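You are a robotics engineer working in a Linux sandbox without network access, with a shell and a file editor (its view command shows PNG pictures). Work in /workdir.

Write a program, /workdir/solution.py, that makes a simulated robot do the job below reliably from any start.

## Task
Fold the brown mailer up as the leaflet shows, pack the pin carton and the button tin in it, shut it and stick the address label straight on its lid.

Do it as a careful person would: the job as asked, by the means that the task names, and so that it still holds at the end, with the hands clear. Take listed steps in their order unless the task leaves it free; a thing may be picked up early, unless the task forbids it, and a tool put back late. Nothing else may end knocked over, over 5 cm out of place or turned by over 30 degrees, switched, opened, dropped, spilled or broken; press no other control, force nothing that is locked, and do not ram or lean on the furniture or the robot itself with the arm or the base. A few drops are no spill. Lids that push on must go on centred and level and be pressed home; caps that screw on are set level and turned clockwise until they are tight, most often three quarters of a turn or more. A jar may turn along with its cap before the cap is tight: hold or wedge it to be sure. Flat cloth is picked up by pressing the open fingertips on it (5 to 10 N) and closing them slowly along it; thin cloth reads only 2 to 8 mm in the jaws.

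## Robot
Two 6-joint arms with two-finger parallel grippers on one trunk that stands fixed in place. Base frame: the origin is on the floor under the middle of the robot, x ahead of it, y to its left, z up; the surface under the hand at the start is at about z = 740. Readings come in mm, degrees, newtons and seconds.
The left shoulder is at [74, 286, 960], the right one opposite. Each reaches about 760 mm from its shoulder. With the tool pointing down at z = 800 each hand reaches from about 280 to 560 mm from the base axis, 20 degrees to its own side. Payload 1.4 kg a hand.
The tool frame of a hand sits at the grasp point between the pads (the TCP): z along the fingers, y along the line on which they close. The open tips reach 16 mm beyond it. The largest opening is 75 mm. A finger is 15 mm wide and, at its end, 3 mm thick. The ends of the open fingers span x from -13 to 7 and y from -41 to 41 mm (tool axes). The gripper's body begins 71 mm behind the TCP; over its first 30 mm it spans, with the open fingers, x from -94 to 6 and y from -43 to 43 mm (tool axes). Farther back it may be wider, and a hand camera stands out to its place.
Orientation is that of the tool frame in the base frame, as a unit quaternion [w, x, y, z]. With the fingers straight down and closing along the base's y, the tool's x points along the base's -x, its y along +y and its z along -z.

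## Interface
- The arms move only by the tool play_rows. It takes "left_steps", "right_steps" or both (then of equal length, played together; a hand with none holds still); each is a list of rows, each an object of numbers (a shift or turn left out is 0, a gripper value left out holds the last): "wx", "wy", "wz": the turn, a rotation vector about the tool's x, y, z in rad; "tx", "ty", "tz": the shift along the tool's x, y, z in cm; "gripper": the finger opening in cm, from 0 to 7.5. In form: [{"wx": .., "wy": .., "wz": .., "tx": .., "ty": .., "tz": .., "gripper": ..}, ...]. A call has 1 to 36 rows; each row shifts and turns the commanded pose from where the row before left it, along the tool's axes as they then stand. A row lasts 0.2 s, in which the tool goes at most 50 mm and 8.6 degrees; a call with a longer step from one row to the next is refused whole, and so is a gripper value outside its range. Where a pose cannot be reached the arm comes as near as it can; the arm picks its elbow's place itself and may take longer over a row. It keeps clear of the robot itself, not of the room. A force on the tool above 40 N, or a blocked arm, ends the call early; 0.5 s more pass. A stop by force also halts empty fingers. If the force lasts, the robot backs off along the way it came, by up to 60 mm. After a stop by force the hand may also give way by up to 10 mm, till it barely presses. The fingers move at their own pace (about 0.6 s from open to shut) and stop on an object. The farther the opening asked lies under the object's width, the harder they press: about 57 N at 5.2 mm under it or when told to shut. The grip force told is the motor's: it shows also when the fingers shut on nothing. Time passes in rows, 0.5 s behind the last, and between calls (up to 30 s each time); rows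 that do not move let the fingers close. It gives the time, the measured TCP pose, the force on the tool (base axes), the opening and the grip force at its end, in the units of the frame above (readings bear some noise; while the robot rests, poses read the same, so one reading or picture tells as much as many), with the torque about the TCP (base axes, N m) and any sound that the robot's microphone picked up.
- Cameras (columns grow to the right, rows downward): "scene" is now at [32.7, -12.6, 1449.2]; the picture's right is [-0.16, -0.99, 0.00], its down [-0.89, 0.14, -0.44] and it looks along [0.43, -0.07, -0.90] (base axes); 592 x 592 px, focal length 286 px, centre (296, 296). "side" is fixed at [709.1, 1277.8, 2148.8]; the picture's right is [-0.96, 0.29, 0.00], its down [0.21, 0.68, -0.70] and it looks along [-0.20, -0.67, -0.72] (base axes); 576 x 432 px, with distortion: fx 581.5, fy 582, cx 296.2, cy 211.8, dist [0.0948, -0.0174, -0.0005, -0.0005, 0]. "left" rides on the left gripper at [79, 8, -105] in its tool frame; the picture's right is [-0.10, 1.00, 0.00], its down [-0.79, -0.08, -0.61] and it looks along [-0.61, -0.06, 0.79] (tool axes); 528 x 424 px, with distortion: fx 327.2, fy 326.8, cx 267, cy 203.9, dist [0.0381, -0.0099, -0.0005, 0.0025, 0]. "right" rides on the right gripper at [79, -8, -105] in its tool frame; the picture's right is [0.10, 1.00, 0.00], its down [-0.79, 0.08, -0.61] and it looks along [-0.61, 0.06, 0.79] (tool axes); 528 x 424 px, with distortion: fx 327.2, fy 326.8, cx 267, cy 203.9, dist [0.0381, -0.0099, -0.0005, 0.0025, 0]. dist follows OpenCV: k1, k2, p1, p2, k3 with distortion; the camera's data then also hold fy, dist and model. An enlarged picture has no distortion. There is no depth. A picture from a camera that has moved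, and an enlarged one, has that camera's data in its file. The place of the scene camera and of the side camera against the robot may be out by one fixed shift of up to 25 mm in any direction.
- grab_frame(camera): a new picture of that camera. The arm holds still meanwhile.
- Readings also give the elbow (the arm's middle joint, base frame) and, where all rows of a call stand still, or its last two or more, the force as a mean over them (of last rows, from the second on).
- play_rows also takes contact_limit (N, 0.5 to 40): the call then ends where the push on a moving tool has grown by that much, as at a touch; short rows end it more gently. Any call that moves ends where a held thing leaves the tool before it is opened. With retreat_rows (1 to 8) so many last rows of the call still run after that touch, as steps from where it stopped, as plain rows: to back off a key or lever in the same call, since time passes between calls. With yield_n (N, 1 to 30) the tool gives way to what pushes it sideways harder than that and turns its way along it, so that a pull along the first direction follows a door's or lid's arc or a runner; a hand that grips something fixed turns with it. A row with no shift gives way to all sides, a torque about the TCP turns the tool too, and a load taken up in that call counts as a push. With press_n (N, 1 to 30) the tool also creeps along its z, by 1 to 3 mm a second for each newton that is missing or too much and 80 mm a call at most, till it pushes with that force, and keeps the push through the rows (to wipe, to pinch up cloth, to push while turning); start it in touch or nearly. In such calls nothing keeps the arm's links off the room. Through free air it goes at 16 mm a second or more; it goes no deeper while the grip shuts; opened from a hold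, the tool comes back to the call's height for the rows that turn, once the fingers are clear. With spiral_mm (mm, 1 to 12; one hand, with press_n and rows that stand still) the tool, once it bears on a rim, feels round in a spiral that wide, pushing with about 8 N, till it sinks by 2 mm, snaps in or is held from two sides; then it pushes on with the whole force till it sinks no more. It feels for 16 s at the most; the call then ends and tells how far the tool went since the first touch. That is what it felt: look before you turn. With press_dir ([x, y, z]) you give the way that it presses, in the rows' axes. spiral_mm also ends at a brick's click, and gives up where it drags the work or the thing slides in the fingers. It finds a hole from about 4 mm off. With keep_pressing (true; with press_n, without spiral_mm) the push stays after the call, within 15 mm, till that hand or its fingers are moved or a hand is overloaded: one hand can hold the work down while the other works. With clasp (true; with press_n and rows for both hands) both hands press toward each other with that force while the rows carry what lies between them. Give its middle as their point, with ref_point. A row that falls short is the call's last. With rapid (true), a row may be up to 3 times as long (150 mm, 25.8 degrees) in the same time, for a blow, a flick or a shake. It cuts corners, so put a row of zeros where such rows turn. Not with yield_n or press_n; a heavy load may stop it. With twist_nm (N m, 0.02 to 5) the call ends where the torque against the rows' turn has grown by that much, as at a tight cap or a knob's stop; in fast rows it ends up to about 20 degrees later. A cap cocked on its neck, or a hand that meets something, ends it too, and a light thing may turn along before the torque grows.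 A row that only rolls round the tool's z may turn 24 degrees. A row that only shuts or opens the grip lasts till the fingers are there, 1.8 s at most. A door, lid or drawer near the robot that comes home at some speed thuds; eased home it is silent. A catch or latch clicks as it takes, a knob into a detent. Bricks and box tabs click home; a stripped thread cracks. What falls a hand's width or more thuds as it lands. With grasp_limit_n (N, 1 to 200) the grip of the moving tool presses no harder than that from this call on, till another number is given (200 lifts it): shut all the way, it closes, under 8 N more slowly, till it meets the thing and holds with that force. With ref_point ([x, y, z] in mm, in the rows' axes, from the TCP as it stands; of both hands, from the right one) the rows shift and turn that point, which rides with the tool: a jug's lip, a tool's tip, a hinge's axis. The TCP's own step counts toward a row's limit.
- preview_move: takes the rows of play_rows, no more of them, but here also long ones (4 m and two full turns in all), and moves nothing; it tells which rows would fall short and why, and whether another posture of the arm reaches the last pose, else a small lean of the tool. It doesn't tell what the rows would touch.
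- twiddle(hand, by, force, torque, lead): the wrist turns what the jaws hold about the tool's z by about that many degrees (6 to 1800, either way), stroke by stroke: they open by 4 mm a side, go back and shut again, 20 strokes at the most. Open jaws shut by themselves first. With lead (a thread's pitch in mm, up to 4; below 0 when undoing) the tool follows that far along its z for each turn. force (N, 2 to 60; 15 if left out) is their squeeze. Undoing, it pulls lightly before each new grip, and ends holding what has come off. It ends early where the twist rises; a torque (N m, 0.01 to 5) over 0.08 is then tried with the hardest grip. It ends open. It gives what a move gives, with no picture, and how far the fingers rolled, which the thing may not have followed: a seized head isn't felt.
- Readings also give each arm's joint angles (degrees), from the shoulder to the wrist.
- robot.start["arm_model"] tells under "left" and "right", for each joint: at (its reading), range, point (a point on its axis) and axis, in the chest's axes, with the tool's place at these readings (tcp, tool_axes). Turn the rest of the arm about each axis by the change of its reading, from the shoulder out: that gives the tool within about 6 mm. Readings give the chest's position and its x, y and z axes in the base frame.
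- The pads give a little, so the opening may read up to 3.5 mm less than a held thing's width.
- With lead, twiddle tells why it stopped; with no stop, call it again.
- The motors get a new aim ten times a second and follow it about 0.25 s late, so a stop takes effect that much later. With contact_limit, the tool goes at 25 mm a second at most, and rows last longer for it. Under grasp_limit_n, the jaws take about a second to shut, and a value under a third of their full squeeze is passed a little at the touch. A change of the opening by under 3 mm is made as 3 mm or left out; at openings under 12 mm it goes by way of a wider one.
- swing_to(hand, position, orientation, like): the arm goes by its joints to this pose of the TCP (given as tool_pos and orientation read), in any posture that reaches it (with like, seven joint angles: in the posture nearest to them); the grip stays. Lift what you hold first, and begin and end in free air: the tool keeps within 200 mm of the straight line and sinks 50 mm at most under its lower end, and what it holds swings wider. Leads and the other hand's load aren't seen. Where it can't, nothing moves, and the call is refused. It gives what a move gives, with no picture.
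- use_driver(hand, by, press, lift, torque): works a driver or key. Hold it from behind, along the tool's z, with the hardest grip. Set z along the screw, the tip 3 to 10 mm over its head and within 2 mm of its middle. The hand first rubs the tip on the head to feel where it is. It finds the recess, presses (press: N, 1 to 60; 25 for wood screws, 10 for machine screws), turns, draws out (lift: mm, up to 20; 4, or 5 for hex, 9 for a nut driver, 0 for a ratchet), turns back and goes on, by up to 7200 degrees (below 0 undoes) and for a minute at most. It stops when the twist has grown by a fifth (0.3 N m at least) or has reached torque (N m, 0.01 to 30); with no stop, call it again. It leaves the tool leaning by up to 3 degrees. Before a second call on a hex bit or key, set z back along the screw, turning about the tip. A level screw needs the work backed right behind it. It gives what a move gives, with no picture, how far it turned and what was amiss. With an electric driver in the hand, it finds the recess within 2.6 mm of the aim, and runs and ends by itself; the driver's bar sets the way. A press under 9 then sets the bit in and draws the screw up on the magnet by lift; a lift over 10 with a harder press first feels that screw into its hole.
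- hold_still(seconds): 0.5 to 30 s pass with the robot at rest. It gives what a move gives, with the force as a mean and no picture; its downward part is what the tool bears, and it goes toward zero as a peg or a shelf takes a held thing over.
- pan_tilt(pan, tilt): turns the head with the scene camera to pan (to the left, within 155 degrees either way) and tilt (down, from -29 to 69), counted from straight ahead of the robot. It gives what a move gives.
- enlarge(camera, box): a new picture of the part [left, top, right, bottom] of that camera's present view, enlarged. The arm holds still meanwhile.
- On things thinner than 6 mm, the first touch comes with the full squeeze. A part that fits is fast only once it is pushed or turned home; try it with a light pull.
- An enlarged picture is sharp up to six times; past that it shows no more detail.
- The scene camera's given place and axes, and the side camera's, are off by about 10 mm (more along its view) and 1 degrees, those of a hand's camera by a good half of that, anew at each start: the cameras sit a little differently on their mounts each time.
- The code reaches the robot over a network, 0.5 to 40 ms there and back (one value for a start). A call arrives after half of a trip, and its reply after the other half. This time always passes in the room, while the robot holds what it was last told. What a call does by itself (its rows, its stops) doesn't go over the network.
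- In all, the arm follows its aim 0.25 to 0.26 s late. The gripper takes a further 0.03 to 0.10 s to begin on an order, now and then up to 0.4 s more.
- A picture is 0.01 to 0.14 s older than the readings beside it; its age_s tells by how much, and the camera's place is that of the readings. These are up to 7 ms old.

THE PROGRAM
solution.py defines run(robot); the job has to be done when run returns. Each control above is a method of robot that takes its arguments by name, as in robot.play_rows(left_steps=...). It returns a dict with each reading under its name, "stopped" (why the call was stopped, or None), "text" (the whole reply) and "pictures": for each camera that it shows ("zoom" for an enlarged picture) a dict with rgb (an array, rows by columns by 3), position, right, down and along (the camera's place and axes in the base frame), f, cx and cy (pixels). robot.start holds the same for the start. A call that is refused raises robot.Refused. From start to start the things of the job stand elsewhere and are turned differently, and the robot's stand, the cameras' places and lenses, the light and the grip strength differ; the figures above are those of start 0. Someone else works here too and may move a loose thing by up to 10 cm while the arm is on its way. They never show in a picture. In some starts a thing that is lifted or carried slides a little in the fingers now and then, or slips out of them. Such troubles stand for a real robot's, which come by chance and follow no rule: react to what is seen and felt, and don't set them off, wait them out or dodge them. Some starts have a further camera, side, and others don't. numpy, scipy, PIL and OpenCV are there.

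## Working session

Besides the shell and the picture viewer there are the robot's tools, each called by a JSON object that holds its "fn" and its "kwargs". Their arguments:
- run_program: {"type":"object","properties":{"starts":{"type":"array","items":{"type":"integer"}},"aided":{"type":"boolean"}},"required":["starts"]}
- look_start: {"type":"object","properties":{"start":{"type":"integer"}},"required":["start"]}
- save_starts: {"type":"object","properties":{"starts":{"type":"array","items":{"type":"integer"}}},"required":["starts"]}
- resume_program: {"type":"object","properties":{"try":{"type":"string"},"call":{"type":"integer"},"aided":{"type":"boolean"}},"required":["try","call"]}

Start 0 reads:
time_s: 0.0
left_tool_pos: [271.8, 41.1, 955.5]
left_orientation: [0.005, 0.004, 1.0, 0.0]
left_ft_force: [-0.9, 0.4, 0.2]
left_torque: [0.03, -0.05, -0.01]
left_gripper_width: 74.9
left_finger_force: 0.0
left_joint angles: [45.6, 20.0, 0.0, 86.4, 73.1, 90.5, 45.1]
left_elbow: [136.8, 221.1, 1208.1]
right_tool_pos: [335.1, -208.6, 955.4]
right_orientation: [0.002, -0.004, 1.0, 0.004]
right_ft_force: [-1.4, -0.2, -0.2]
right_torque: [0.03, -0.01, 0.02]
right_gripper_width: 74.9
right_finger_force: 0.1
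right_joint angles: [15.9, 13.0, 0.0, 95.5, 71.1, 89.6, 15.4]
right_elbow: [135.9, -278.0, 1217.0]
chest position: [-0.0, 0.0, 960.0]
chest axes: [[1.0, -0.0002, 0.0], [0.0002, 1.0, 0.0], [0.0, 0.0, 1.0]]
head pan, tilt: [-9.1, 63.9]
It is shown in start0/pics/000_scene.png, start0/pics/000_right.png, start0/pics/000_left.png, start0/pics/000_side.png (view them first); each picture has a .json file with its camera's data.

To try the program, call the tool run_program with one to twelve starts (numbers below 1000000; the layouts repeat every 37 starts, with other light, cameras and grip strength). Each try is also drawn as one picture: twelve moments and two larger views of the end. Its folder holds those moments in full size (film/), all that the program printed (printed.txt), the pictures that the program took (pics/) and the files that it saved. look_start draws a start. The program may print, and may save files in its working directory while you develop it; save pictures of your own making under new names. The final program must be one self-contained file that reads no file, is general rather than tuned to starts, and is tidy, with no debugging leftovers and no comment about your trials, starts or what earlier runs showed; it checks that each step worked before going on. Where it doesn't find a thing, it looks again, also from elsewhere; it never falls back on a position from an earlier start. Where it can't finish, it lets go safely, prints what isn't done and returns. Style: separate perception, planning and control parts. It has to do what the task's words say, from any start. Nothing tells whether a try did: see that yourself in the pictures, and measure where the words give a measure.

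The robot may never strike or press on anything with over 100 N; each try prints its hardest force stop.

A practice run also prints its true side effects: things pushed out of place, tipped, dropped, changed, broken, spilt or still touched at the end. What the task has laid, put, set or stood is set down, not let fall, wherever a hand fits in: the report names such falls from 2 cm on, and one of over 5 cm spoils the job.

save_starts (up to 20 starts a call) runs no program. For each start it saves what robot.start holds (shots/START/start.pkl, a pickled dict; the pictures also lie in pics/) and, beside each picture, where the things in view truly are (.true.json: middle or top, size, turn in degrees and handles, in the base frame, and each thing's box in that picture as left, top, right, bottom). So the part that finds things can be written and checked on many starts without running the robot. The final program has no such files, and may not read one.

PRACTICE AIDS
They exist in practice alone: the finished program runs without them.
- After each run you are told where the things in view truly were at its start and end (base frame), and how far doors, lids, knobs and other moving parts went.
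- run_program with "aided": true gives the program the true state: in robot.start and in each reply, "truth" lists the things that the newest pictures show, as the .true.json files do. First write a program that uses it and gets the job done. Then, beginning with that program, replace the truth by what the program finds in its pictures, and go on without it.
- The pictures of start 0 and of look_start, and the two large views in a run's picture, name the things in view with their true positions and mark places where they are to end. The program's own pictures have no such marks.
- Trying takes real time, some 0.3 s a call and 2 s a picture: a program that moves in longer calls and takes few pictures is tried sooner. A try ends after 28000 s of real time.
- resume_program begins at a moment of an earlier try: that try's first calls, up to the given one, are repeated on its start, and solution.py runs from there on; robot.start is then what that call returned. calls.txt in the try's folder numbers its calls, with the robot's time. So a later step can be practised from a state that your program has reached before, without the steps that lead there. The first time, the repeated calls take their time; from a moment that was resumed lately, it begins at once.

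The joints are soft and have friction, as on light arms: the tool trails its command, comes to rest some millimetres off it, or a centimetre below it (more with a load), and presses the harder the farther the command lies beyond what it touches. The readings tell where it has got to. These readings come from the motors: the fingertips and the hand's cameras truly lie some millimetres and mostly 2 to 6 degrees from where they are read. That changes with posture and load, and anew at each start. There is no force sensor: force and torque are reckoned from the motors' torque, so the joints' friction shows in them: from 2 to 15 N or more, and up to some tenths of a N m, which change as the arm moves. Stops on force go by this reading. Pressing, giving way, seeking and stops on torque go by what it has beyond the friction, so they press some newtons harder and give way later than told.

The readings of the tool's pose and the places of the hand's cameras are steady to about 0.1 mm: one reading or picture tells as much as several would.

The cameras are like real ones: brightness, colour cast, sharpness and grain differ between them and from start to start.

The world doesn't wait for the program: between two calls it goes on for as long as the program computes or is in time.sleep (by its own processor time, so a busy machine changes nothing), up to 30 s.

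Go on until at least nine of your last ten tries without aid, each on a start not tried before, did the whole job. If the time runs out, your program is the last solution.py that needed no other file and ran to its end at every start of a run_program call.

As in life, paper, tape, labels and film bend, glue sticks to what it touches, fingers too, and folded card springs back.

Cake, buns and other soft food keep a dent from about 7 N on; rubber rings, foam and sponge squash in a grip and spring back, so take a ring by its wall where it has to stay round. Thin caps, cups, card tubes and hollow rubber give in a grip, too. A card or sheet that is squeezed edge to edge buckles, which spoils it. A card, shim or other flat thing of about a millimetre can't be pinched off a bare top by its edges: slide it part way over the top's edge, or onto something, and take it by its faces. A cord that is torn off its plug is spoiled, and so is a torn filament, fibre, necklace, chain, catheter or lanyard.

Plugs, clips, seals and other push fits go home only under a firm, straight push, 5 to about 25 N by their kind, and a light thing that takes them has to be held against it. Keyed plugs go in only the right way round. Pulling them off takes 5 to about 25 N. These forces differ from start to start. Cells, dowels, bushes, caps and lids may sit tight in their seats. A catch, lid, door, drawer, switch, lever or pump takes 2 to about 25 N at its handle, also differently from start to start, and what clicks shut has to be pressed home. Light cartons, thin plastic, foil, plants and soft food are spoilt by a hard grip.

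```bash
cd /workdir; ls -laR . | head -50; for f in start0/pics/*.json; do echo $f; cat $f; echo; done; nproc; python3 -V
```

```text
.:
total 16
drwxr-xr-x  4 agent agent 4096 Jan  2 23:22 .
drwxr-xr-x 22 root  root  4096 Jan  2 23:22 ..
drwxr-xr-x  2 agent agent 4096 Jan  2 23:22 pics
drwxr-xr-x  3 agent agent 4096 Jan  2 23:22 start0

./pics:
total 8
drwxr-xr-x 2 agent agent 4096 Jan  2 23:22 .
drwxr-xr-x 4 agent agent 4096 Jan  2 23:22 ..

./start0:
total 12
drwxr-xr-x 3 agent agent 4096 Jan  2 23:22 .
drwxr-xr-x 4 agent agent 4096 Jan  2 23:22 ..
drwxr-xr-x 2 agent agent 4096 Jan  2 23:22 pics

./start0/pics:
total 1560
drwxr-xr-x 2 agent agent   4096 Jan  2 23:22 .
drwxr-xr-x 3 agent agent   4096 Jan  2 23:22 ..
-rw-r--r-- 1 agent agent    273 Jan  1  1970 000_left.json
-rw-r--r-- 1 agent agent 343840 Jan  1  1970 000_left.png
-rw-r--r-- 1 agent agent    275 Jan  1  1970 000_right.json
-rw-r--r-- 1 agent agent 302126 Jan  1  1970 000_right.png
-rw-r--r-- 1 agent agent    195 Jan  1  1970 000_scene.json
-rw-r--r-- 1 agent agent 546958 Jan  1  1970 000_scene.png
-rw-r--r-- 1 agent agent    277 Jan  1  1970 000_side.json
-rw-r--r-- 1 agent agent 373369 Jan  1  1970 000_side.png
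start0/pics/000_left.json
{"position": [191.3, 48.9, 1059.8], "right": [0.108, 0.9942, 0.0025], "down": [0.7797, -0.0862, 0.6202], "along": [0.6168, -0.065, -0.7845], "f": 327.2, "cx": 267.0, "cy": 203.9, "fy": 326.8, "dist": [0.0381, -0.0099, -0.0005, 0.0025, 0], "model": "radial", "age_s": 0.044}
start0/pics/000_right.json
{"position": [254.9, -217.3, 1060.4], "right": [-0.1049, 0.9945, 0.0091], "down": [0.7846, 0.0771, 0.6152], "along": [0.611, 0.0718, -0.7883], "f": 327.2, "cx": 267.0, "cy": 203.9, "fy": 326.8, "dist": [0.0381, -0.0099, -0.0005, 0.0025, 0], "model": "radial", "age_s": 0.038}
start0/pics/000_scene.json
{"position": [32.7, -12.6, 1449.2], "right": [-0.1585, -0.9874, 0.0], "down": [-0.8864, 0.1423, -0.4406], "along": [0.435, -0.0698, -0.8977], "f": 286.4, "cx": 296.0, "cy": 296.0, "age_s": 0.027}
start0/pics/000_side.json
{"position": [709.1, 1277.8, 2148.8], "right": [-0.9567, 0.2911, 0.0], "down": [0.2082, 0.6843, -0.6989], "along": [-0.2034, -0.6686, -0.7153], "f": 581.5, "cx": 296.2, "cy": 211.8, "fy": 582.0, "dist": [0.0948, -0.0174, -0.0005, -0.0005, 0], "model": "radial", "age_s": 0.112}
2
Python 3.13.15
```

View /workdir/start0/pics/000_scene.png

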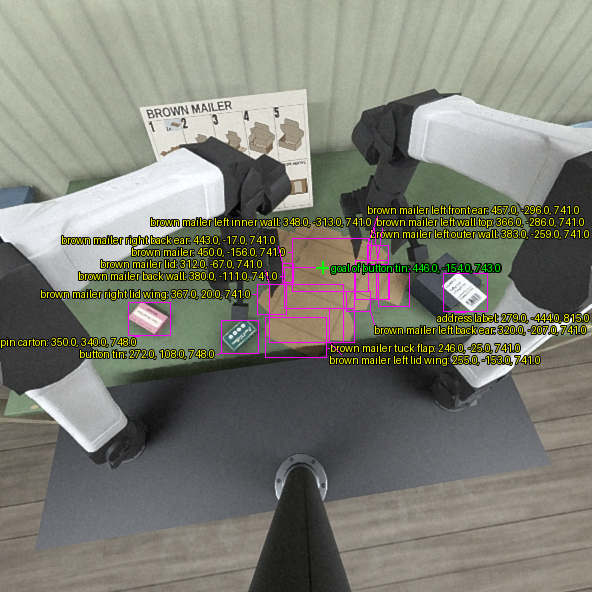

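View /workdir/start0/pics/000_right.png

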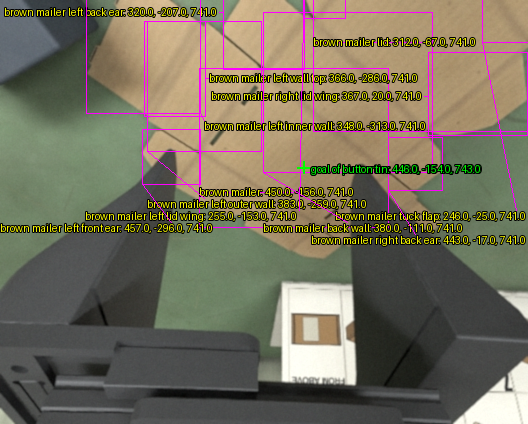

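View /workdir/start0/pics/000_left.png

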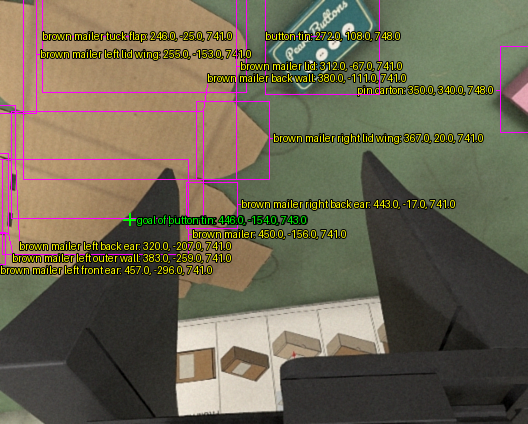

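View /workdir/start0/pics/000_side.png

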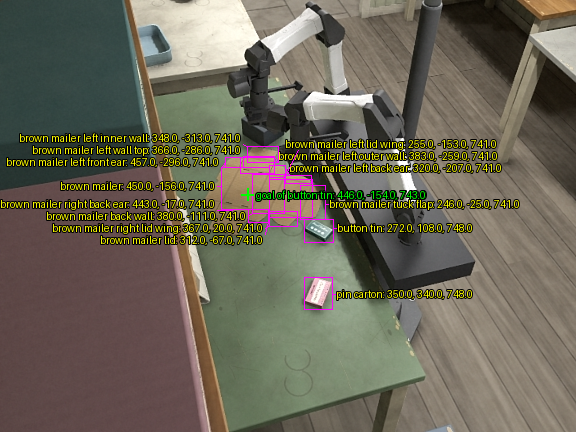

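{"fn": "save_starts", "kwargs": {"starts": [0,1,2,3,4,5,6,7,8,9,10,11,12,13,14,15,16,17,18,19]}}

```text
shots/0: start.pkl, pics/000_scene.true.json, pics/000_right.true.json, pics/000_left.true.json, pics/000_side.true.json
shots/1: start.pkl, pics/000_scene.true.json, pics/000_right.true.json, pics/000_left.true.json, pics/000_side.true.json
shots/2: start.pkl, pics/000_scene.true.json, pics/000_right.true.json, pics/000_left.true.json, pics/000_side.true.json
shots/3: start.pkl, pics/000_scene.true.json, pics/000_right.true.json, pics/000_left.true.json, pics/000_side.true.json
shots/4: start.pkl, pics/000_scene.true.json, pics/000_right.true.json, pics/000_left.true.json, pics/000_side.true.json
shots/5: start.pkl, pics/000_scene.true.json, pics/000_right.true.json, pics/000_left.true.json, pics/000_side.true.json
shots/6: start.pkl, pics/000_scene.true.json, pics/000_right.true.json, pics/000_left.true.json, pics/000_side.true.json
shots/7: start.pkl, pics/000_scene.true.json, pics/000_right.true.json, pics/000_left.true.json, pics/000_side.true.json
shots/8: start.pkl, pics/000_scene.true.json, pics/000_right.true.json, pics/000_left.true.json, pics/000_side.true.json
shots/9: start.pkl, pics/000_scene.true.json, pics/000_right.true.json, pics/000_left.true.json, pics/000_side.true.json
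shots/10: start.pkl, pics/000_scene.true.json, pics/000_right.true.json, pics/000_left.true.json, pics/000_side.true.json
shots/11: start.pkl, pics/000_scene.true.json, pics/000_right.true.json, pics/000_left.true.json, pics/000_side.true.json
shots/12: start.pkl, pics/000_scene.true.json, pics/000_right.true.json, pics/000_left.true.json, pics/000_side.true.json
shots/13: start.pkl, pics/000_scene.true.json, pics/000_right.true.json, pics/000_left.true.json, pics/000_side.true.json
shots/14: start.pkl, pics/000_scene.true.json, pics/000_right.true.json, pics/000_left.true.json, pics/000_side.true.json
shots/15: start.pkl, pics/000_scene.true.json, pics/000_right.true.json, pics/000_left.true.json, pics/000_side.true.json
shots/16: start.pkl, pics/000_scene.true.json, pics/000_right.true.json, pics/000_left.true.json, pics/000_side.true.json
shots/17: start.pkl, pics/000_scene.true.json, pics/000_right.true.json, pics/000_left.true.json, pics/000_side.true.json
shots/18: start.pkl, pics/000_scene.true.json, pics/000_right.true.json, pics/000_left.true.json, pics/000_side.true.json
shots/19: start.pkl, pics/000_scene.true.json, pics/000_right.true.json, pics/000_left.true.json, pics/000_side.true.json
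```

```bash
cd /workdir; ls -R shots | head -40; cat shots/0/pics/000_scene.true.json; pip list 2>/dev/null; free -g
```

```text
shots:
0
1
10
11
12
13
14
15
16
17
18
19
2
3
4
5
6
7
8
9

shots/0:
pics
start.pkl

shots/0/pics:
000_left.json
000_left.png
000_left.true.json
000_right.json
000_right.png
000_right.true.json
000_scene.json
000_scene.png
000_scene.true.json
000_side.json
000_side.png
000_side.true.json

{"time_s": 0.0, "things": [{"name": "brown mailer", "centre": [450.0, -156.0, 741.0], "size": [186.0, 108.0, 3.0], "yaw": 57.0, "tilt": 0, "foot_top_z": [740.0, 743.0], "box": [292, 238, 368, 291]}, {"name": "pin carton", "centre": [350.0, 340.0, 748.0], "size": [90.0, 52.0, 17.0], "yaw": 53.0, "tilt": 0, "foot_top_z": [740.0, 757.0], "box": [128, 302, 170, 335]}, {"name": "brown mailer inside", "top": [446.0, -154.0, 743.0], "size": [142.0, 81.0], "yaw": 57.0}, {"name": "button tin", "centre": [272.0, 108.0, 748.0], "size": [80.0, 50.0, 17.0], "yaw": 127.0, "tilt": 0, "foot_top_z": [740.0, 757.0], "box": [221, 320, 258, 353]}, {"name": "address label", "centre": [279.0, -444.0, 815.0], "size": [60.0, 85.0, 0.0], "yaw": -59.0, "tilt": 0, "foot_top_z": [814.0, 816.0], "box": [443, 273, 487, 311]}, {"name": "brown mailer left back ear", "centre": [320.0, -207.0, 741.0], "handles": [[313.0, -225.0, 741.0]], "moves": "turns", "axis": [-0.84, 0.54, 0.0], "pivot": [331.0, -186.0, 741.0], "now": 0.0, "shut_open": [90.0, 0.0], "box": [346, 291, 370, 311]}, {"name": "brown mailer left outer wall", "centre": [383.0, -259.0, 741.0], "moves": "turns", "axis": [-0.84, 0.54, 0.0], "pivot": [399.0, -235.0, 741.0], "now": -0.0, "shut_open": [90.0, 0.0], "box": [355, 260, 388, 299]}, {"name": "brown mailer tuck flap", "centre": [246.0, -25.0, 741.0], "handles": [[232.0, -15.0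, 741.0]], "moves": "turns", "axis": [0.54, 0.84, 0.0], "pivot": [268.0, -39.0, 741.0], "now": -0.0, "shut_open": [90.0, 0.0], "box": [265, 317, 326, 357]}, {"name": "brown mailer left wall top", "centre": [366.0, -286.0, 741.0], "moves": "turns", "axis": [-0.84, 0.54, 0.0], "pivot": [368.0, -283.0, 741.0], "now": 0.0, "shut_open": [90.0, 0.0], "box": [376, 268, 389, 299]}, {"name": "brown mailer right lid wing", "centre": [367.0, 20.0, 741.0], "handles": [[369.0, 42.0, 741.0]], "moves": "turns", "axis": [0.84, -0.54, 0.0], "pivot": [358.0, 1.0, 741.0], "now": 0.0, "shut_open": [90.0, 0.0], "box": [257, 284, 286, 314]}, {"name": "brown mailer left lid wing", "centre": [255.0, -153.0, 741.0], "handles": [[235.0, -164.0, 741.0]], "moves": "turns", "axis": [-0.84, 0.54, 0.0], "pivot": [269.0, -137.0, 741.0], "now": 0.0, "shut_open": [90.0, 0.0], "box": [329, 308, 354, 342]}, {"name": "brown mailer back wall", "centre": [380.0, -111.0, 741.0], "moves": "turns", "axis": [0.54, 0.84, 0.0], "pivot": [404.0, -127.0, 741.0], "now": -0.0, "shut_open": [90.0, 0.0], "box": [284, 267, 354, 308]}, {"name": "brown mailer left inner wall", "centre": [348.0, -313.0, 741.0], "handles": [[337.0, -331.0, 741.0]], "moves": "turns", "axis": [-0.84, 0.54, 0.0], "pivot": [364.0, -289.0, 741.0], "now": 0.0, "shut_open": [90.0, 0.0], "box": [378, 269, 409, 306]}, {"name": "brown mailer lid", "centre": [312.0, -67.0, 741.0], "moves": "turns", "axis": [0.54, 0.84, 0.0], "pivot": [356.0, -96.0, 741.0], "now": -0.0, "shut_open": [90.0, 0.0], "box": [269, 284, 343, 342]}, {"name": "brown mailer left front ear", "centre": [457.0, -296.0, 741.0], "handles": [[443.0, -309.0, 741.0]], "moves": "turns", "axis": [-0.84, 0.54, 0.0], "pivot": [471.0, -277.0, 741.0], "now": -0.0, "shut_open": [90.0, 0.0], "box":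 [367, 245, 388, 264]}, {"name": "brown mailer right back ear", "centre": [443.0, -17.0, 741.0], "handles": [[456.0, -3.0, 741.0]], "moves": "turns", "axis": [0.84, -0.54, 0.0], "pivot": [428.0, -35.0, 741.0], "now": 0.0, "shut_open": [90.0, 0.0], "box": [282, 263, 293, 282]}]}               total        used        free      shared  buff/cache   available
Mem:               3           0           3           0           0           3
Swap:              0           0           0
```

{"fn": "save_starts", "kwargs": {"starts": [20,21,22,23,24,25,26,27,28,29,30,31,32,33,34,35,36,37,38,39]}}

```text
shots/20: start.pkl, pics/000_scene.true.json, pics/000_right.true.json, pics/000_left.true.json, pics/000_side.true.json
shots/21: start.pkl, pics/000_scene.true.json, pics/000_right.true.json, pics/000_left.true.json, pics/000_side.true.json
shots/22: start.pkl, pics/000_scene.true.json, pics/000_right.true.json, pics/000_left.true.json, pics/000_side.true.json
shots/23: start.pkl, pics/000_scene.true.json, pics/000_right.true.json, pics/000_left.true.json, pics/000_side.true.json
shots/24: start.pkl, pics/000_scene.true.json, pics/000_right.true.json, pics/000_left.true.json, pics/000_side.true.json
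shots/25: start.pkl, pics/000_scene.true.json, pics/000_right.true.json, pics/000_left.true.json, pics/000_side.true.json
shots/26: start.pkl, pics/000_scene.true.json, pics/000_right.true.json, pics/000_left.true.json, pics/000_side.true.json
shots/27: start.pkl, pics/000_scene.true.json, pics/000_right.true.json, pics/000_left.true.json, pics/000_side.true.json
shots/28: start.pkl, pics/000_scene.true.json, pics/000_right.true.json, pics/000_left.true.json, pics/000_side.true.json
shots/29: start.pkl, pics/000_scene.true.json, pics/000_right.true.json, pics/000_left.true.json, pics/000_side.true.json
shots/30: start.pkl, pics/000_scene.true.json, pics/000_right.true.json, pics/000_left.true.json, pics/000_side.true.json
shots/31: start.pkl, pics/000_scene.true.json, pics/000_right.true.json, pics/000_left.true.json, pics/000_side.true.json
shots/32: start.pkl, pics/000_scene.true.json, pics/000_right.true.json, pics/000_left.true.json, pics/000_side.true.json
shots/33: start.pkl, pics/000_scene.true.json, pics/000_right.true.json, pics/000_left.true.json, pics/000_side.true.json
shots/34: start.pkl, pics/000_scene.true.json, pics/000_right.true.json, pics/000_left.true.json, pics/000_side.true.json
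shots/35: start.pkl, pics/000_scene.true.json, pics/000_right.true.json, pics/000_left.true.json, pics/000_side.true.json
shots/36: start.pkl, pics/000_scene.true.json, pics/000_right.true.json, pics/000_left.true.json, pics/000_side.true.json
shots/37: start.pkl, pics/000_scene.true.json, pics/000_right.true.json, pics/000_left.true.json, pics/000_side.true.json
shots/38: start.pkl, pics/000_scene.true.json, pics/000_right.true.json, pics/000_left.true.json, pics/000_side.true.json
shots/39: start.pkl, pics/000_scene.true.json, pics/000_right.true.json, pics/000_left.true.json, pics/000_side.true.json
```

```bash
cd /workdir; cat > /tmp/a.py <<'E'
import json,glob,pickle
import numpy as np
for s in range(40):
    T={}
    for f in glob.glob(f'shots/{s}/pics/*.true.json'):
        for t in json.load(open(f))['things']: T[t['name']]=t
    d=pickle.load(open(f'shots/{s}/start.pkl','rb'))
    o=f'{s:2d} '
    for n in ['brown mailer','pin carton','button tin','address label']:
        t=T.get(n)
        o+= f"| {[int(v) for v in t['centre']]} {[int(v) for v in t['size']]} {int(t['yaw'])} " if t else '| none '
    print(o, T['brown mailer inside']['size'], len(d['pictures']), [n for n in T if not n.startswith('brown') and n not in ('pin carton','button tin','address label')])
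d=pickle.load(open('shots/0/start.pkl','rb'))
for k,v in d.items():
    if k!='pictures': print(k,v)
print({k:(v if k!='rgb' else v.shape) for k,v in d['pictures']['left'].items()})
E
python3 /tmp/a.py
```

```text
 0 | [450, -156, 741] [186, 108, 3] 57 | [350, 340, 748] [90, 52, 17] 53 | [272, 108, 748] [80, 50, 17] 127 | [279, -444, 815] [60, 85, 0] -59  [142.0, 81.0] 4 []
 1 | [483, -1, 741] [186, 108, 3] 78 | [509, 314, 748] [90, 52, 17] -84 | [382, 321, 748] [80, 50, 17] 32 | [576, -236, 815] [60, 85, 0] -57  [142.0, 81.0] 4 ['label feeder']
 2 | [505, 186, 741] [186, 108, 3] 172 | [539, 428, 748] [90, 52, 17] -164 | [403, 462, 748] [80, 50, 17] 144 | [383, -162, 815] [60, 85, 0] -94  [142.0, 81.0] 4 ['label feeder']
 3 | [434, 44, 741] [186, 108, 3] -141 | [678, 244, 748] [90, 52, 17] 179 | [474, 254, 748] [80, 50, 17] -91 | [384, -452, 815] [60, 85, 0] -70  [142.0, 81.0] 4 []
 4 | [403, -144, 741] [186, 108, 3] 21 | [405, 366, 748] [90, 52, 17] 141 | [256, 284, 748] [80, 50, 17] 147 | [305, -378, 815] [60, 85, 0] -91  [142.0, 81.0] 4 ['label feeder']
 5 | [369, -107, 741] [186, 108, 3] 35 | [554, 244, 748] [90, 52, 17] 91 | [244, 253, 748] [80, 50, 17] -19 | [395, -363, 815] [60, 85, 0] -81  [142.0, 81.0] 4 ['label feeder']
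 6 | [400, 158, 741] [186, 108, 3] -146 | [483, 404, 748] [90, 52, 17] 177 | [242, 442, 748] [80, 50, 17] -14 | [463, -311, 815] [60, 85, 0] -57  [142.0, 81.0] 4 []
 7 | [553, 143, 741] [186, 108, 3] 137 | [664, 452, 748] [90, 52, 17] 70 | [366, 320, 748] [80, 50, 17] -101 | [408, -220, 815] [60, 85, 0] -106  [142.0, 81.0] 4 ['label feeder']
 8 | [378, -25, 741] [186, 108, 3] 83 | [532, 255, 748] [90, 52, 17] -174 | [278, 304, 748] [80, 50, 17] 156 | [226, -337, 815] [60, 85, 0] -67  [142.0, 81.0] 4 []
 9 | [393, 115, 741] [186, 108, 3] -86 | [398, 413, 748] [90, 52, 17] -155 | [491, 296, 748] [80, 50, 17] 179 | [513, -124, 815] [60, 85, 0] -119  [142.0, 81.0] 4 []
10 | [327, -88, 741] [186, 108, 3] 128 | [597, 151, 748] [90, 52, 17] -25 | [308, 202, 748] [80, 50, 17] -36 | [354, -553, 815] [60, 85, 0] -52  [142.0, 81.0] 4 []
11 | [474, 59, 741] [186, 108, 3] -12 | [522, 411, 748] [90, 52, 17] 65 | [391, 323, 748] [80, 50, 17] -137 | [496, -246, 815] [60, 85, 0] -79  [142.0, 81.0] 4 []
12 | [371, 125, 741] [186, 108, 3] -97 | [384, 440, 748] [90, 52, 17] -110 | [520, 343, 748] [80, 50, 17] 40 | [445, -275, 815] [60, 85, 0] -67  [142.0, 81.0] 4 []
13 | [267, 110, 741] [186, 108, 3] -70 | [402, 407, 748] [90, 52, 17] -98 | [505, 366, 748] [80, 50, 17] -120 | [431, -155, 815] [60, 85, 0] -101  [142.0, 81.0] 4 []
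14 | [530, -74, 741] [186, 108, 3] 116 | [534, 418, 748] [90, 52, 17] -13 | [485, 198, 748] [80, 50, 17] -68 | [497, -415, 815] [60, 85, 0] -80  [142.0, 81.0] 4 []
15 | [358, 94, 741] [186, 108, 3] -57 | [481, 477, 748] [90, 52, 17] 104 | [281, 433, 748] [80, 50, 17] 115 | [357, -233, 815] [60, 85, 0] -111  [142.0, 81.0] 4 []
16 | [389, 70, 741] [186, 108, 3] 115 | [324, 528, 748] [90, 52, 17] -52 | [280, 412, 748] [80, 50, 17] 4 | [281, -242, 815] [60, 85, 0] -76  [142.0, 81.0] 4 ['label feeder']
17 | [510, 194, 741] [186, 108, 3] 154 | [598, 480, 748] [90, 52, 17] -48 | [461, 571, 748] [80, 50, 17] 167 | [459, -226, 815] [60, 85, 0] -124  [142.0, 81.0] 4 []
18 | [303, 5, 741] [186, 108, 3] 34 | [417, 452, 748] [90, 52, 17] 88 | [336, 335, 748] [80, 50, 17] 142 | [376, -358, 815] [60, 85, 0] -126  [142.0, 81.0] 4 []
19 | [477, 18, 741] [186, 108, 3] 25 | [464, 425, 748] [90, 52, 17] -135 | [345, 390, 748] [80, 50, 17] -103 | [347, -266, 815] [60, 85, 0] -119  [142.0, 81.0] 4 ['label feeder']
20 | [414, 108, 741] [186, 108, 3] -159 | [608, 319, 748] [90, 52, 17] -65 | [398, 484, 748] [80, 50, 17] 80 | [401, -271, 815] [60, 85, 0] -72  [142.0, 81.0] 4 []
21 | [498, 199, 741] [186, 108, 3] 162 | [581, 404, 748] [90, 52, 17] -127 | [404, 391, 748] [80, 50, 17] -38 | [611, -226, 815] [60, 85, 0] -78  [142.0, 81.0] 4 []
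22 | [540, 83, 741] [186, 108, 3] 138 | [472, 346, 748] [90, 52, 17] -148 | [323, 369, 748] [80, 50, 17] 91 | [370, -276, 815] [60, 85, 0] -76  [142.0, 81.0] 4 ['label feeder']
23 | [521, 30, 741] [186, 108, 3] 148 | [558, 315, 748] [90, 52, 17] 125 | [685, 337, 748] [80, 50, 17] 10 | [529, -298, 815] [60, 85, 0] -112  [142.0, 81.0] 4 []
24 | [448, 11, 741] [186, 108, 3] 145 | [471, 251, 748] [90, 52, 17] 12 | [342, 237, 748] [80, 50, 17] -178 | [369, -484, 815] [60, 85, 0] -51  [142.0, 81.0] 4 []
25 | [447, 40, 741] [186, 108, 3] -75 | [549, 375, 748] [90, 52, 17] 178 | [357, 321, 748] [80, 50, 17] -5 | [493, -231, 815] [60, 85, 0] -122  [142.0, 81.0] 4 []
26 | [433, 254, 741] [186, 108, 3] -171 | [488, 554, 748] [90, 52, 17] 134 | [367, 455, 748] [80, 50, 17] 50 | [477, -157, 815] [60, 85, 0] -64  [142.0, 81.0] 4 ['label feeder']
27 | [463, -76, 741] [186, 108, 3] 51 | [492, 171, 748] [90, 52, 17] 3 | [476, 302, 748] [80, 50, 17] -150 | [356, -355, 815] [60, 85, 0] -71  [142.0, 81.0] 4 ['label feeder']
28 | [403, -1, 741] [186, 108, 3] -98 | [676, 223, 748] [90, 52, 17] -140 | [388, 336, 748] [80, 50, 17] 18 | [608, -337, 815] [60, 85, 0] -78  [142.0, 81.0] 4 []
29 | [491, 113, 741] [186, 108, 3] -9 | [379, 414, 748] [90, 52, 17] 117 | [517, 455, 748] [80, 50, 17] -38 | [316, -139, 815] [60, 85, 0] -105  [142.0, 81.0] 4 ['label feeder']
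30 | [456, -49, 741] [186, 108, 3] -101 | [626, 291, 748] [90, 52, 17] 69 | [517, 246, 748] [80, 50, 17] 111 | [559, -379, 815] [60, 85, 0] -115  [142.0, 81.0] 4 []
31 | [471, -44, 741] [186, 108, 3] -19 | [448, 346, 748] [90, 52, 17] -122 | [352, 228, 748] [80, 50, 17] -165 | [350, -209, 815] [60, 85, 0] -125  [142.0, 81.0] 4 ['label feeder']
32 | [406, 107, 741] [186, 108, 3] 49 | [443, 397, 748] [90, 52, 17] -164 | [376, 526, 748] [80, 50, 17] -40 | [337, -328, 815] [60, 85, 0] -63  [142.0, 81.0] 4 []
33 | [472, 164, 741] [186, 108, 3] 75 | [409, 556, 748] [90, 52, 17] -40 | [296, 508, 748] [80, 50, 17] -59 | [493, -204, 815] [60, 85, 0] -125  [142.0, 81.0] 4 []
34 | [308, -73, 741] [186, 108, 3] -82 | [420, 236, 748] [90, 52, 17] 50 | [359, 361, 748] [80, 50, 17] 101 | [313, -379, 815] [60, 85, 0] -120  [142.0, 81.0] 4 []
35 | [517, 130, 741] [186, 108, 3] 51 | [589, 404, 748] [90, 52, 17] -59 | [394, 423, 748] [80, 50, 17] -8 | [526, -276, 815] [60, 85, 0] -112  [142.0, 81.0] 4 []
36 | [531, 42, 741] [186, 108, 3] 46 | [542, 358, 748] [90, 52, 17] 81 | [339, 503, 748] [80, 50, 17] 178 | [335, -312, 815] [60, 85, 0] -60  [142.0, 81.0] 4 ['label feeder']
37 | [450, -156, 741] [186, 108, 3] 57 | [350, 340, 748] [90, 52, 17] 53 | [272, 108, 748] [80, 50, 17] 127 | [279, -444, 815] [60, 85, 0] -59  [142.0, 81.0] 4 ['label feeder']
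38 | [483, -1, 741] [186, 108, 3] 78 | [509, 314, 748] [90, 52, 17] -84 | [382, 321, 748] [80, 50, 17] 32 | [576, -236, 815] [60, 85, 0] -57  [142.0, 81.0] 4 []
39 | [505, 186, 741] [186, 108, 3] 172 | [539, 428, 748] [90, 52, 17] -164 | [403, 462, 748] [80, 50, 17] 144 | [383, -162, 815] [60, 85, 0] -94  [142.0, 81.0] 4 ['label feeder']
stopped None
text time_s: 0.0
left_tool_pos: [271.8, 41.1, 955.5]
left_orientation: [0.005, 0.004, 1.0, 0.0]
left_ft_force: [-0.9, 0.4, 0.2]
left_torque: [0.03, -0.05, -0.01]
left_gripper_width: 74.9
left_finger_force: 0.0
left_joint angles: [45.6, 20.0, 0.0, 86.4, 73.1, 90.5, 45.1]
left_elbow: [136.8, 221.1, 1208.1]
right_tool_pos: [335.1, -208.6, 955.4]
right_orientation: [0.002, -0.004, 1.0, 0.004]
right_ft_force: [-1.4, -0.2, -0.2]
right_torque: [0.03, -0.01, 0.02]
right_gripper_width: 74.9
right_finger_force: 0.1
right_joint angles: [15.9, 13.0, 0.0, 95.5, 71.1, 89.6, 15.4]
right_elbow: [135.9, -278.0, 1217.0]
chest position: [-0.0, 0.0, 960.0]
chest axes: [[1.0, -0.0002, 0.0], [0.0002, 1.0, 0.0], [0.0, 0.0, 1.0]]
head pan, tilt: [-9.1, 63.9]
time_s 0.0
left_tool_pos [271.8, 41.1, 955.5]
left_orientation [0.005, 0.004, 1.0, 0.0]
left_ft_force [-0.9, 0.4, 0.2]
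left_torque [0.03, -0.05, -0.01]
left_gripper_width 74.9
left_finger_force 0.0
left_joint angles [45.6, 20.0, 0.0, 86.4, 73.1, 90.5, 45.1]
left_elbow [136.8, 221.1, 1208.1]
right_tool_pos [335.1, -208.6, 955.4]
right_orientation [0.002, -0.004, 1.0, 0.004]
right_ft_force [-1.4, -0.2, -0.2]
right_torque [0.03, -0.01, 0.02]
right_gripper_width 74.9
right_finger_force 0.1
right_joint angles [15.9, 13.0, 0.0, 95.5, 71.1, 89.6, 15.4]
right_elbow [135.9, -278.0, 1217.0]
chest position [-0.0, 0.0, 960.0]
chest axes [[1.0, -0.0002, 0.0], [0.0002, 1.0, 0.0], [0.0, 0.0, 1.0]]
head pan, tilt [-9.1, 63.9]
arm_model {'left': {'at': [45.59, 20.05, 0.0, 86.41, 73.13, 90.46, 45.05], 'range': [[-148.0, 173.0], [-88.0, 118.0], [0.0, 0.0], [2.0, 175.0], [-88.0, 88.0], [2.0, 178.0], [-118.0, 118.0]], 'point': [[60.0, 300.0, -40.9], [74.0, 285.7, 0.0], [74.0, 285.7, 0.0], [137.3, 221.0, 248.0], [313.6, 41.0, 236.2], [341.6, 12.5, 162.4], [314.4, 40.7, 126.9]], 'axis': [[0.0, 0.0, -1.0], [0.7144, 0.6998, 0.0], [0.0, 0.0, 0.0], [0.7144, 0.6998, 0.0], [0.7144, 0.6998, 0.0], [0.6997, -0.7144, 0.0072], [-0.0108, -0.0005, 0.9999]], 'slides': [False, False, False, False, False, False, False], 'tcp': [271.8, 41.2, -4.6], 'tool_axes': [[-0.9999, 0.0094, -0.0108], [0.0094, 1.0, 0.0006], [0.0108, 0.0005, -0.9999]]}, 'right': {'at': [15.85, 13.04, 0.0, 95.52, 71.13, 89.57, 15.38], 'range': [[-148.0, 173.0], [-88.0, 118.0], [0.0, 0.0], [2.0, 175.0], [-88.0, 88.0], [2.0, 178.0], [-118.0, 118.0]], 'point': [[60.0, -300.0, -40.9], [79.2, -294.5, 0.0], [79.2, -294.5, 0.0], [136.5, -278.2, 257.2], [378.3, -209.6, 236.1], [416.7, -198.7, 162.3], [378.9, -209.2, 126.8]], 'axis': [[0.0, 0.0, 1.0], [-0.2732, 0.962, 0.0], [0.0, 0.0, 0.0], [-0.2732, 0.962, 0.0], [-0.2732, 0.962, 0.0], [-0.962, -0.2731, -0.0054], [0.0032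, 0.0086, -1.0]], 'slides': [False, False, False, False, False, False, False], 'tcp': [335.3, -208.4, -4.4], 'tool_axes': [[-1.0, -0.0082, -0.0033], [-0.0083, 0.9999, 0.0086], [0.0032, 0.0086, -1.0]]}}
{'position': array([ 191.3,   48.9, 1059.8]), 'right': array([0.108 , 0.9942, 0.0025]), 'down': array([ 0.7797, -0.0862,  0.6202]), 'along': array([ 0.6168, -0.065 , -0.7845]), 'f': 327.2, 'cx': 267.0, 'cy': 203.9, 'fy': 326.8, 'dist': array([ 0.0381, -0.0099, -0.0005,  0.0025,  0.    ]), 'model': 'radial', 'age_s': 0.044, 'rgb': (424, 528, 3)}
```

```bash
cd /workdir; mkdir -p dev; cat > dev/mont.py <<'E'
import sys,cv2,numpy as np
def mont(files,out,cols=3,w=None,labels=None):
    ims=[cv2.imread(f) if isinstance(f,str) else f for f in files]
    W=w or max(i.shape[1] for i in ims)
    ims=[cv2.resize(i,(W,int(i.shape[0]*W/i.shape[1])),interpolation=cv2.INTER_AREA if W<i.shape[1] else cv2.INTER_CUBIC) for i in ims]
    H=max(i.shape[0] for i in ims)
    rows=(len(ims)+cols-1)//cols
    M=np.zeros((rows*H,cols*W,3),np.uint8)
    for k,i in enumerate(ims):
        r,c=divmod(k,cols); M[r*H:r*H+i.shape[0],c*W:(c+1)*W]=i
        lab=labels[k] if labels else ('/'.join(files[k].split('/')[-3:]) if isinstance(files[k],str) else str(k))
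        cv2.putText(M,lab,(c*W+3,r*H+14),cv2.FONT_HERSHEY_SIMPLEX,0.45,(0,255,255),1)
    cv2.imwrite(out,M)
if __name__=='__main__':
    mont(sys.argv[4:],sys.argv[1],int(sys.argv[2]),int(sys.argv[3]))
E
python3 dev/mont.py /tmp/m.png 3 592 shots/{1,2,3,9,13,25}/pics/000_scene.png
```

```text
(no output)
```

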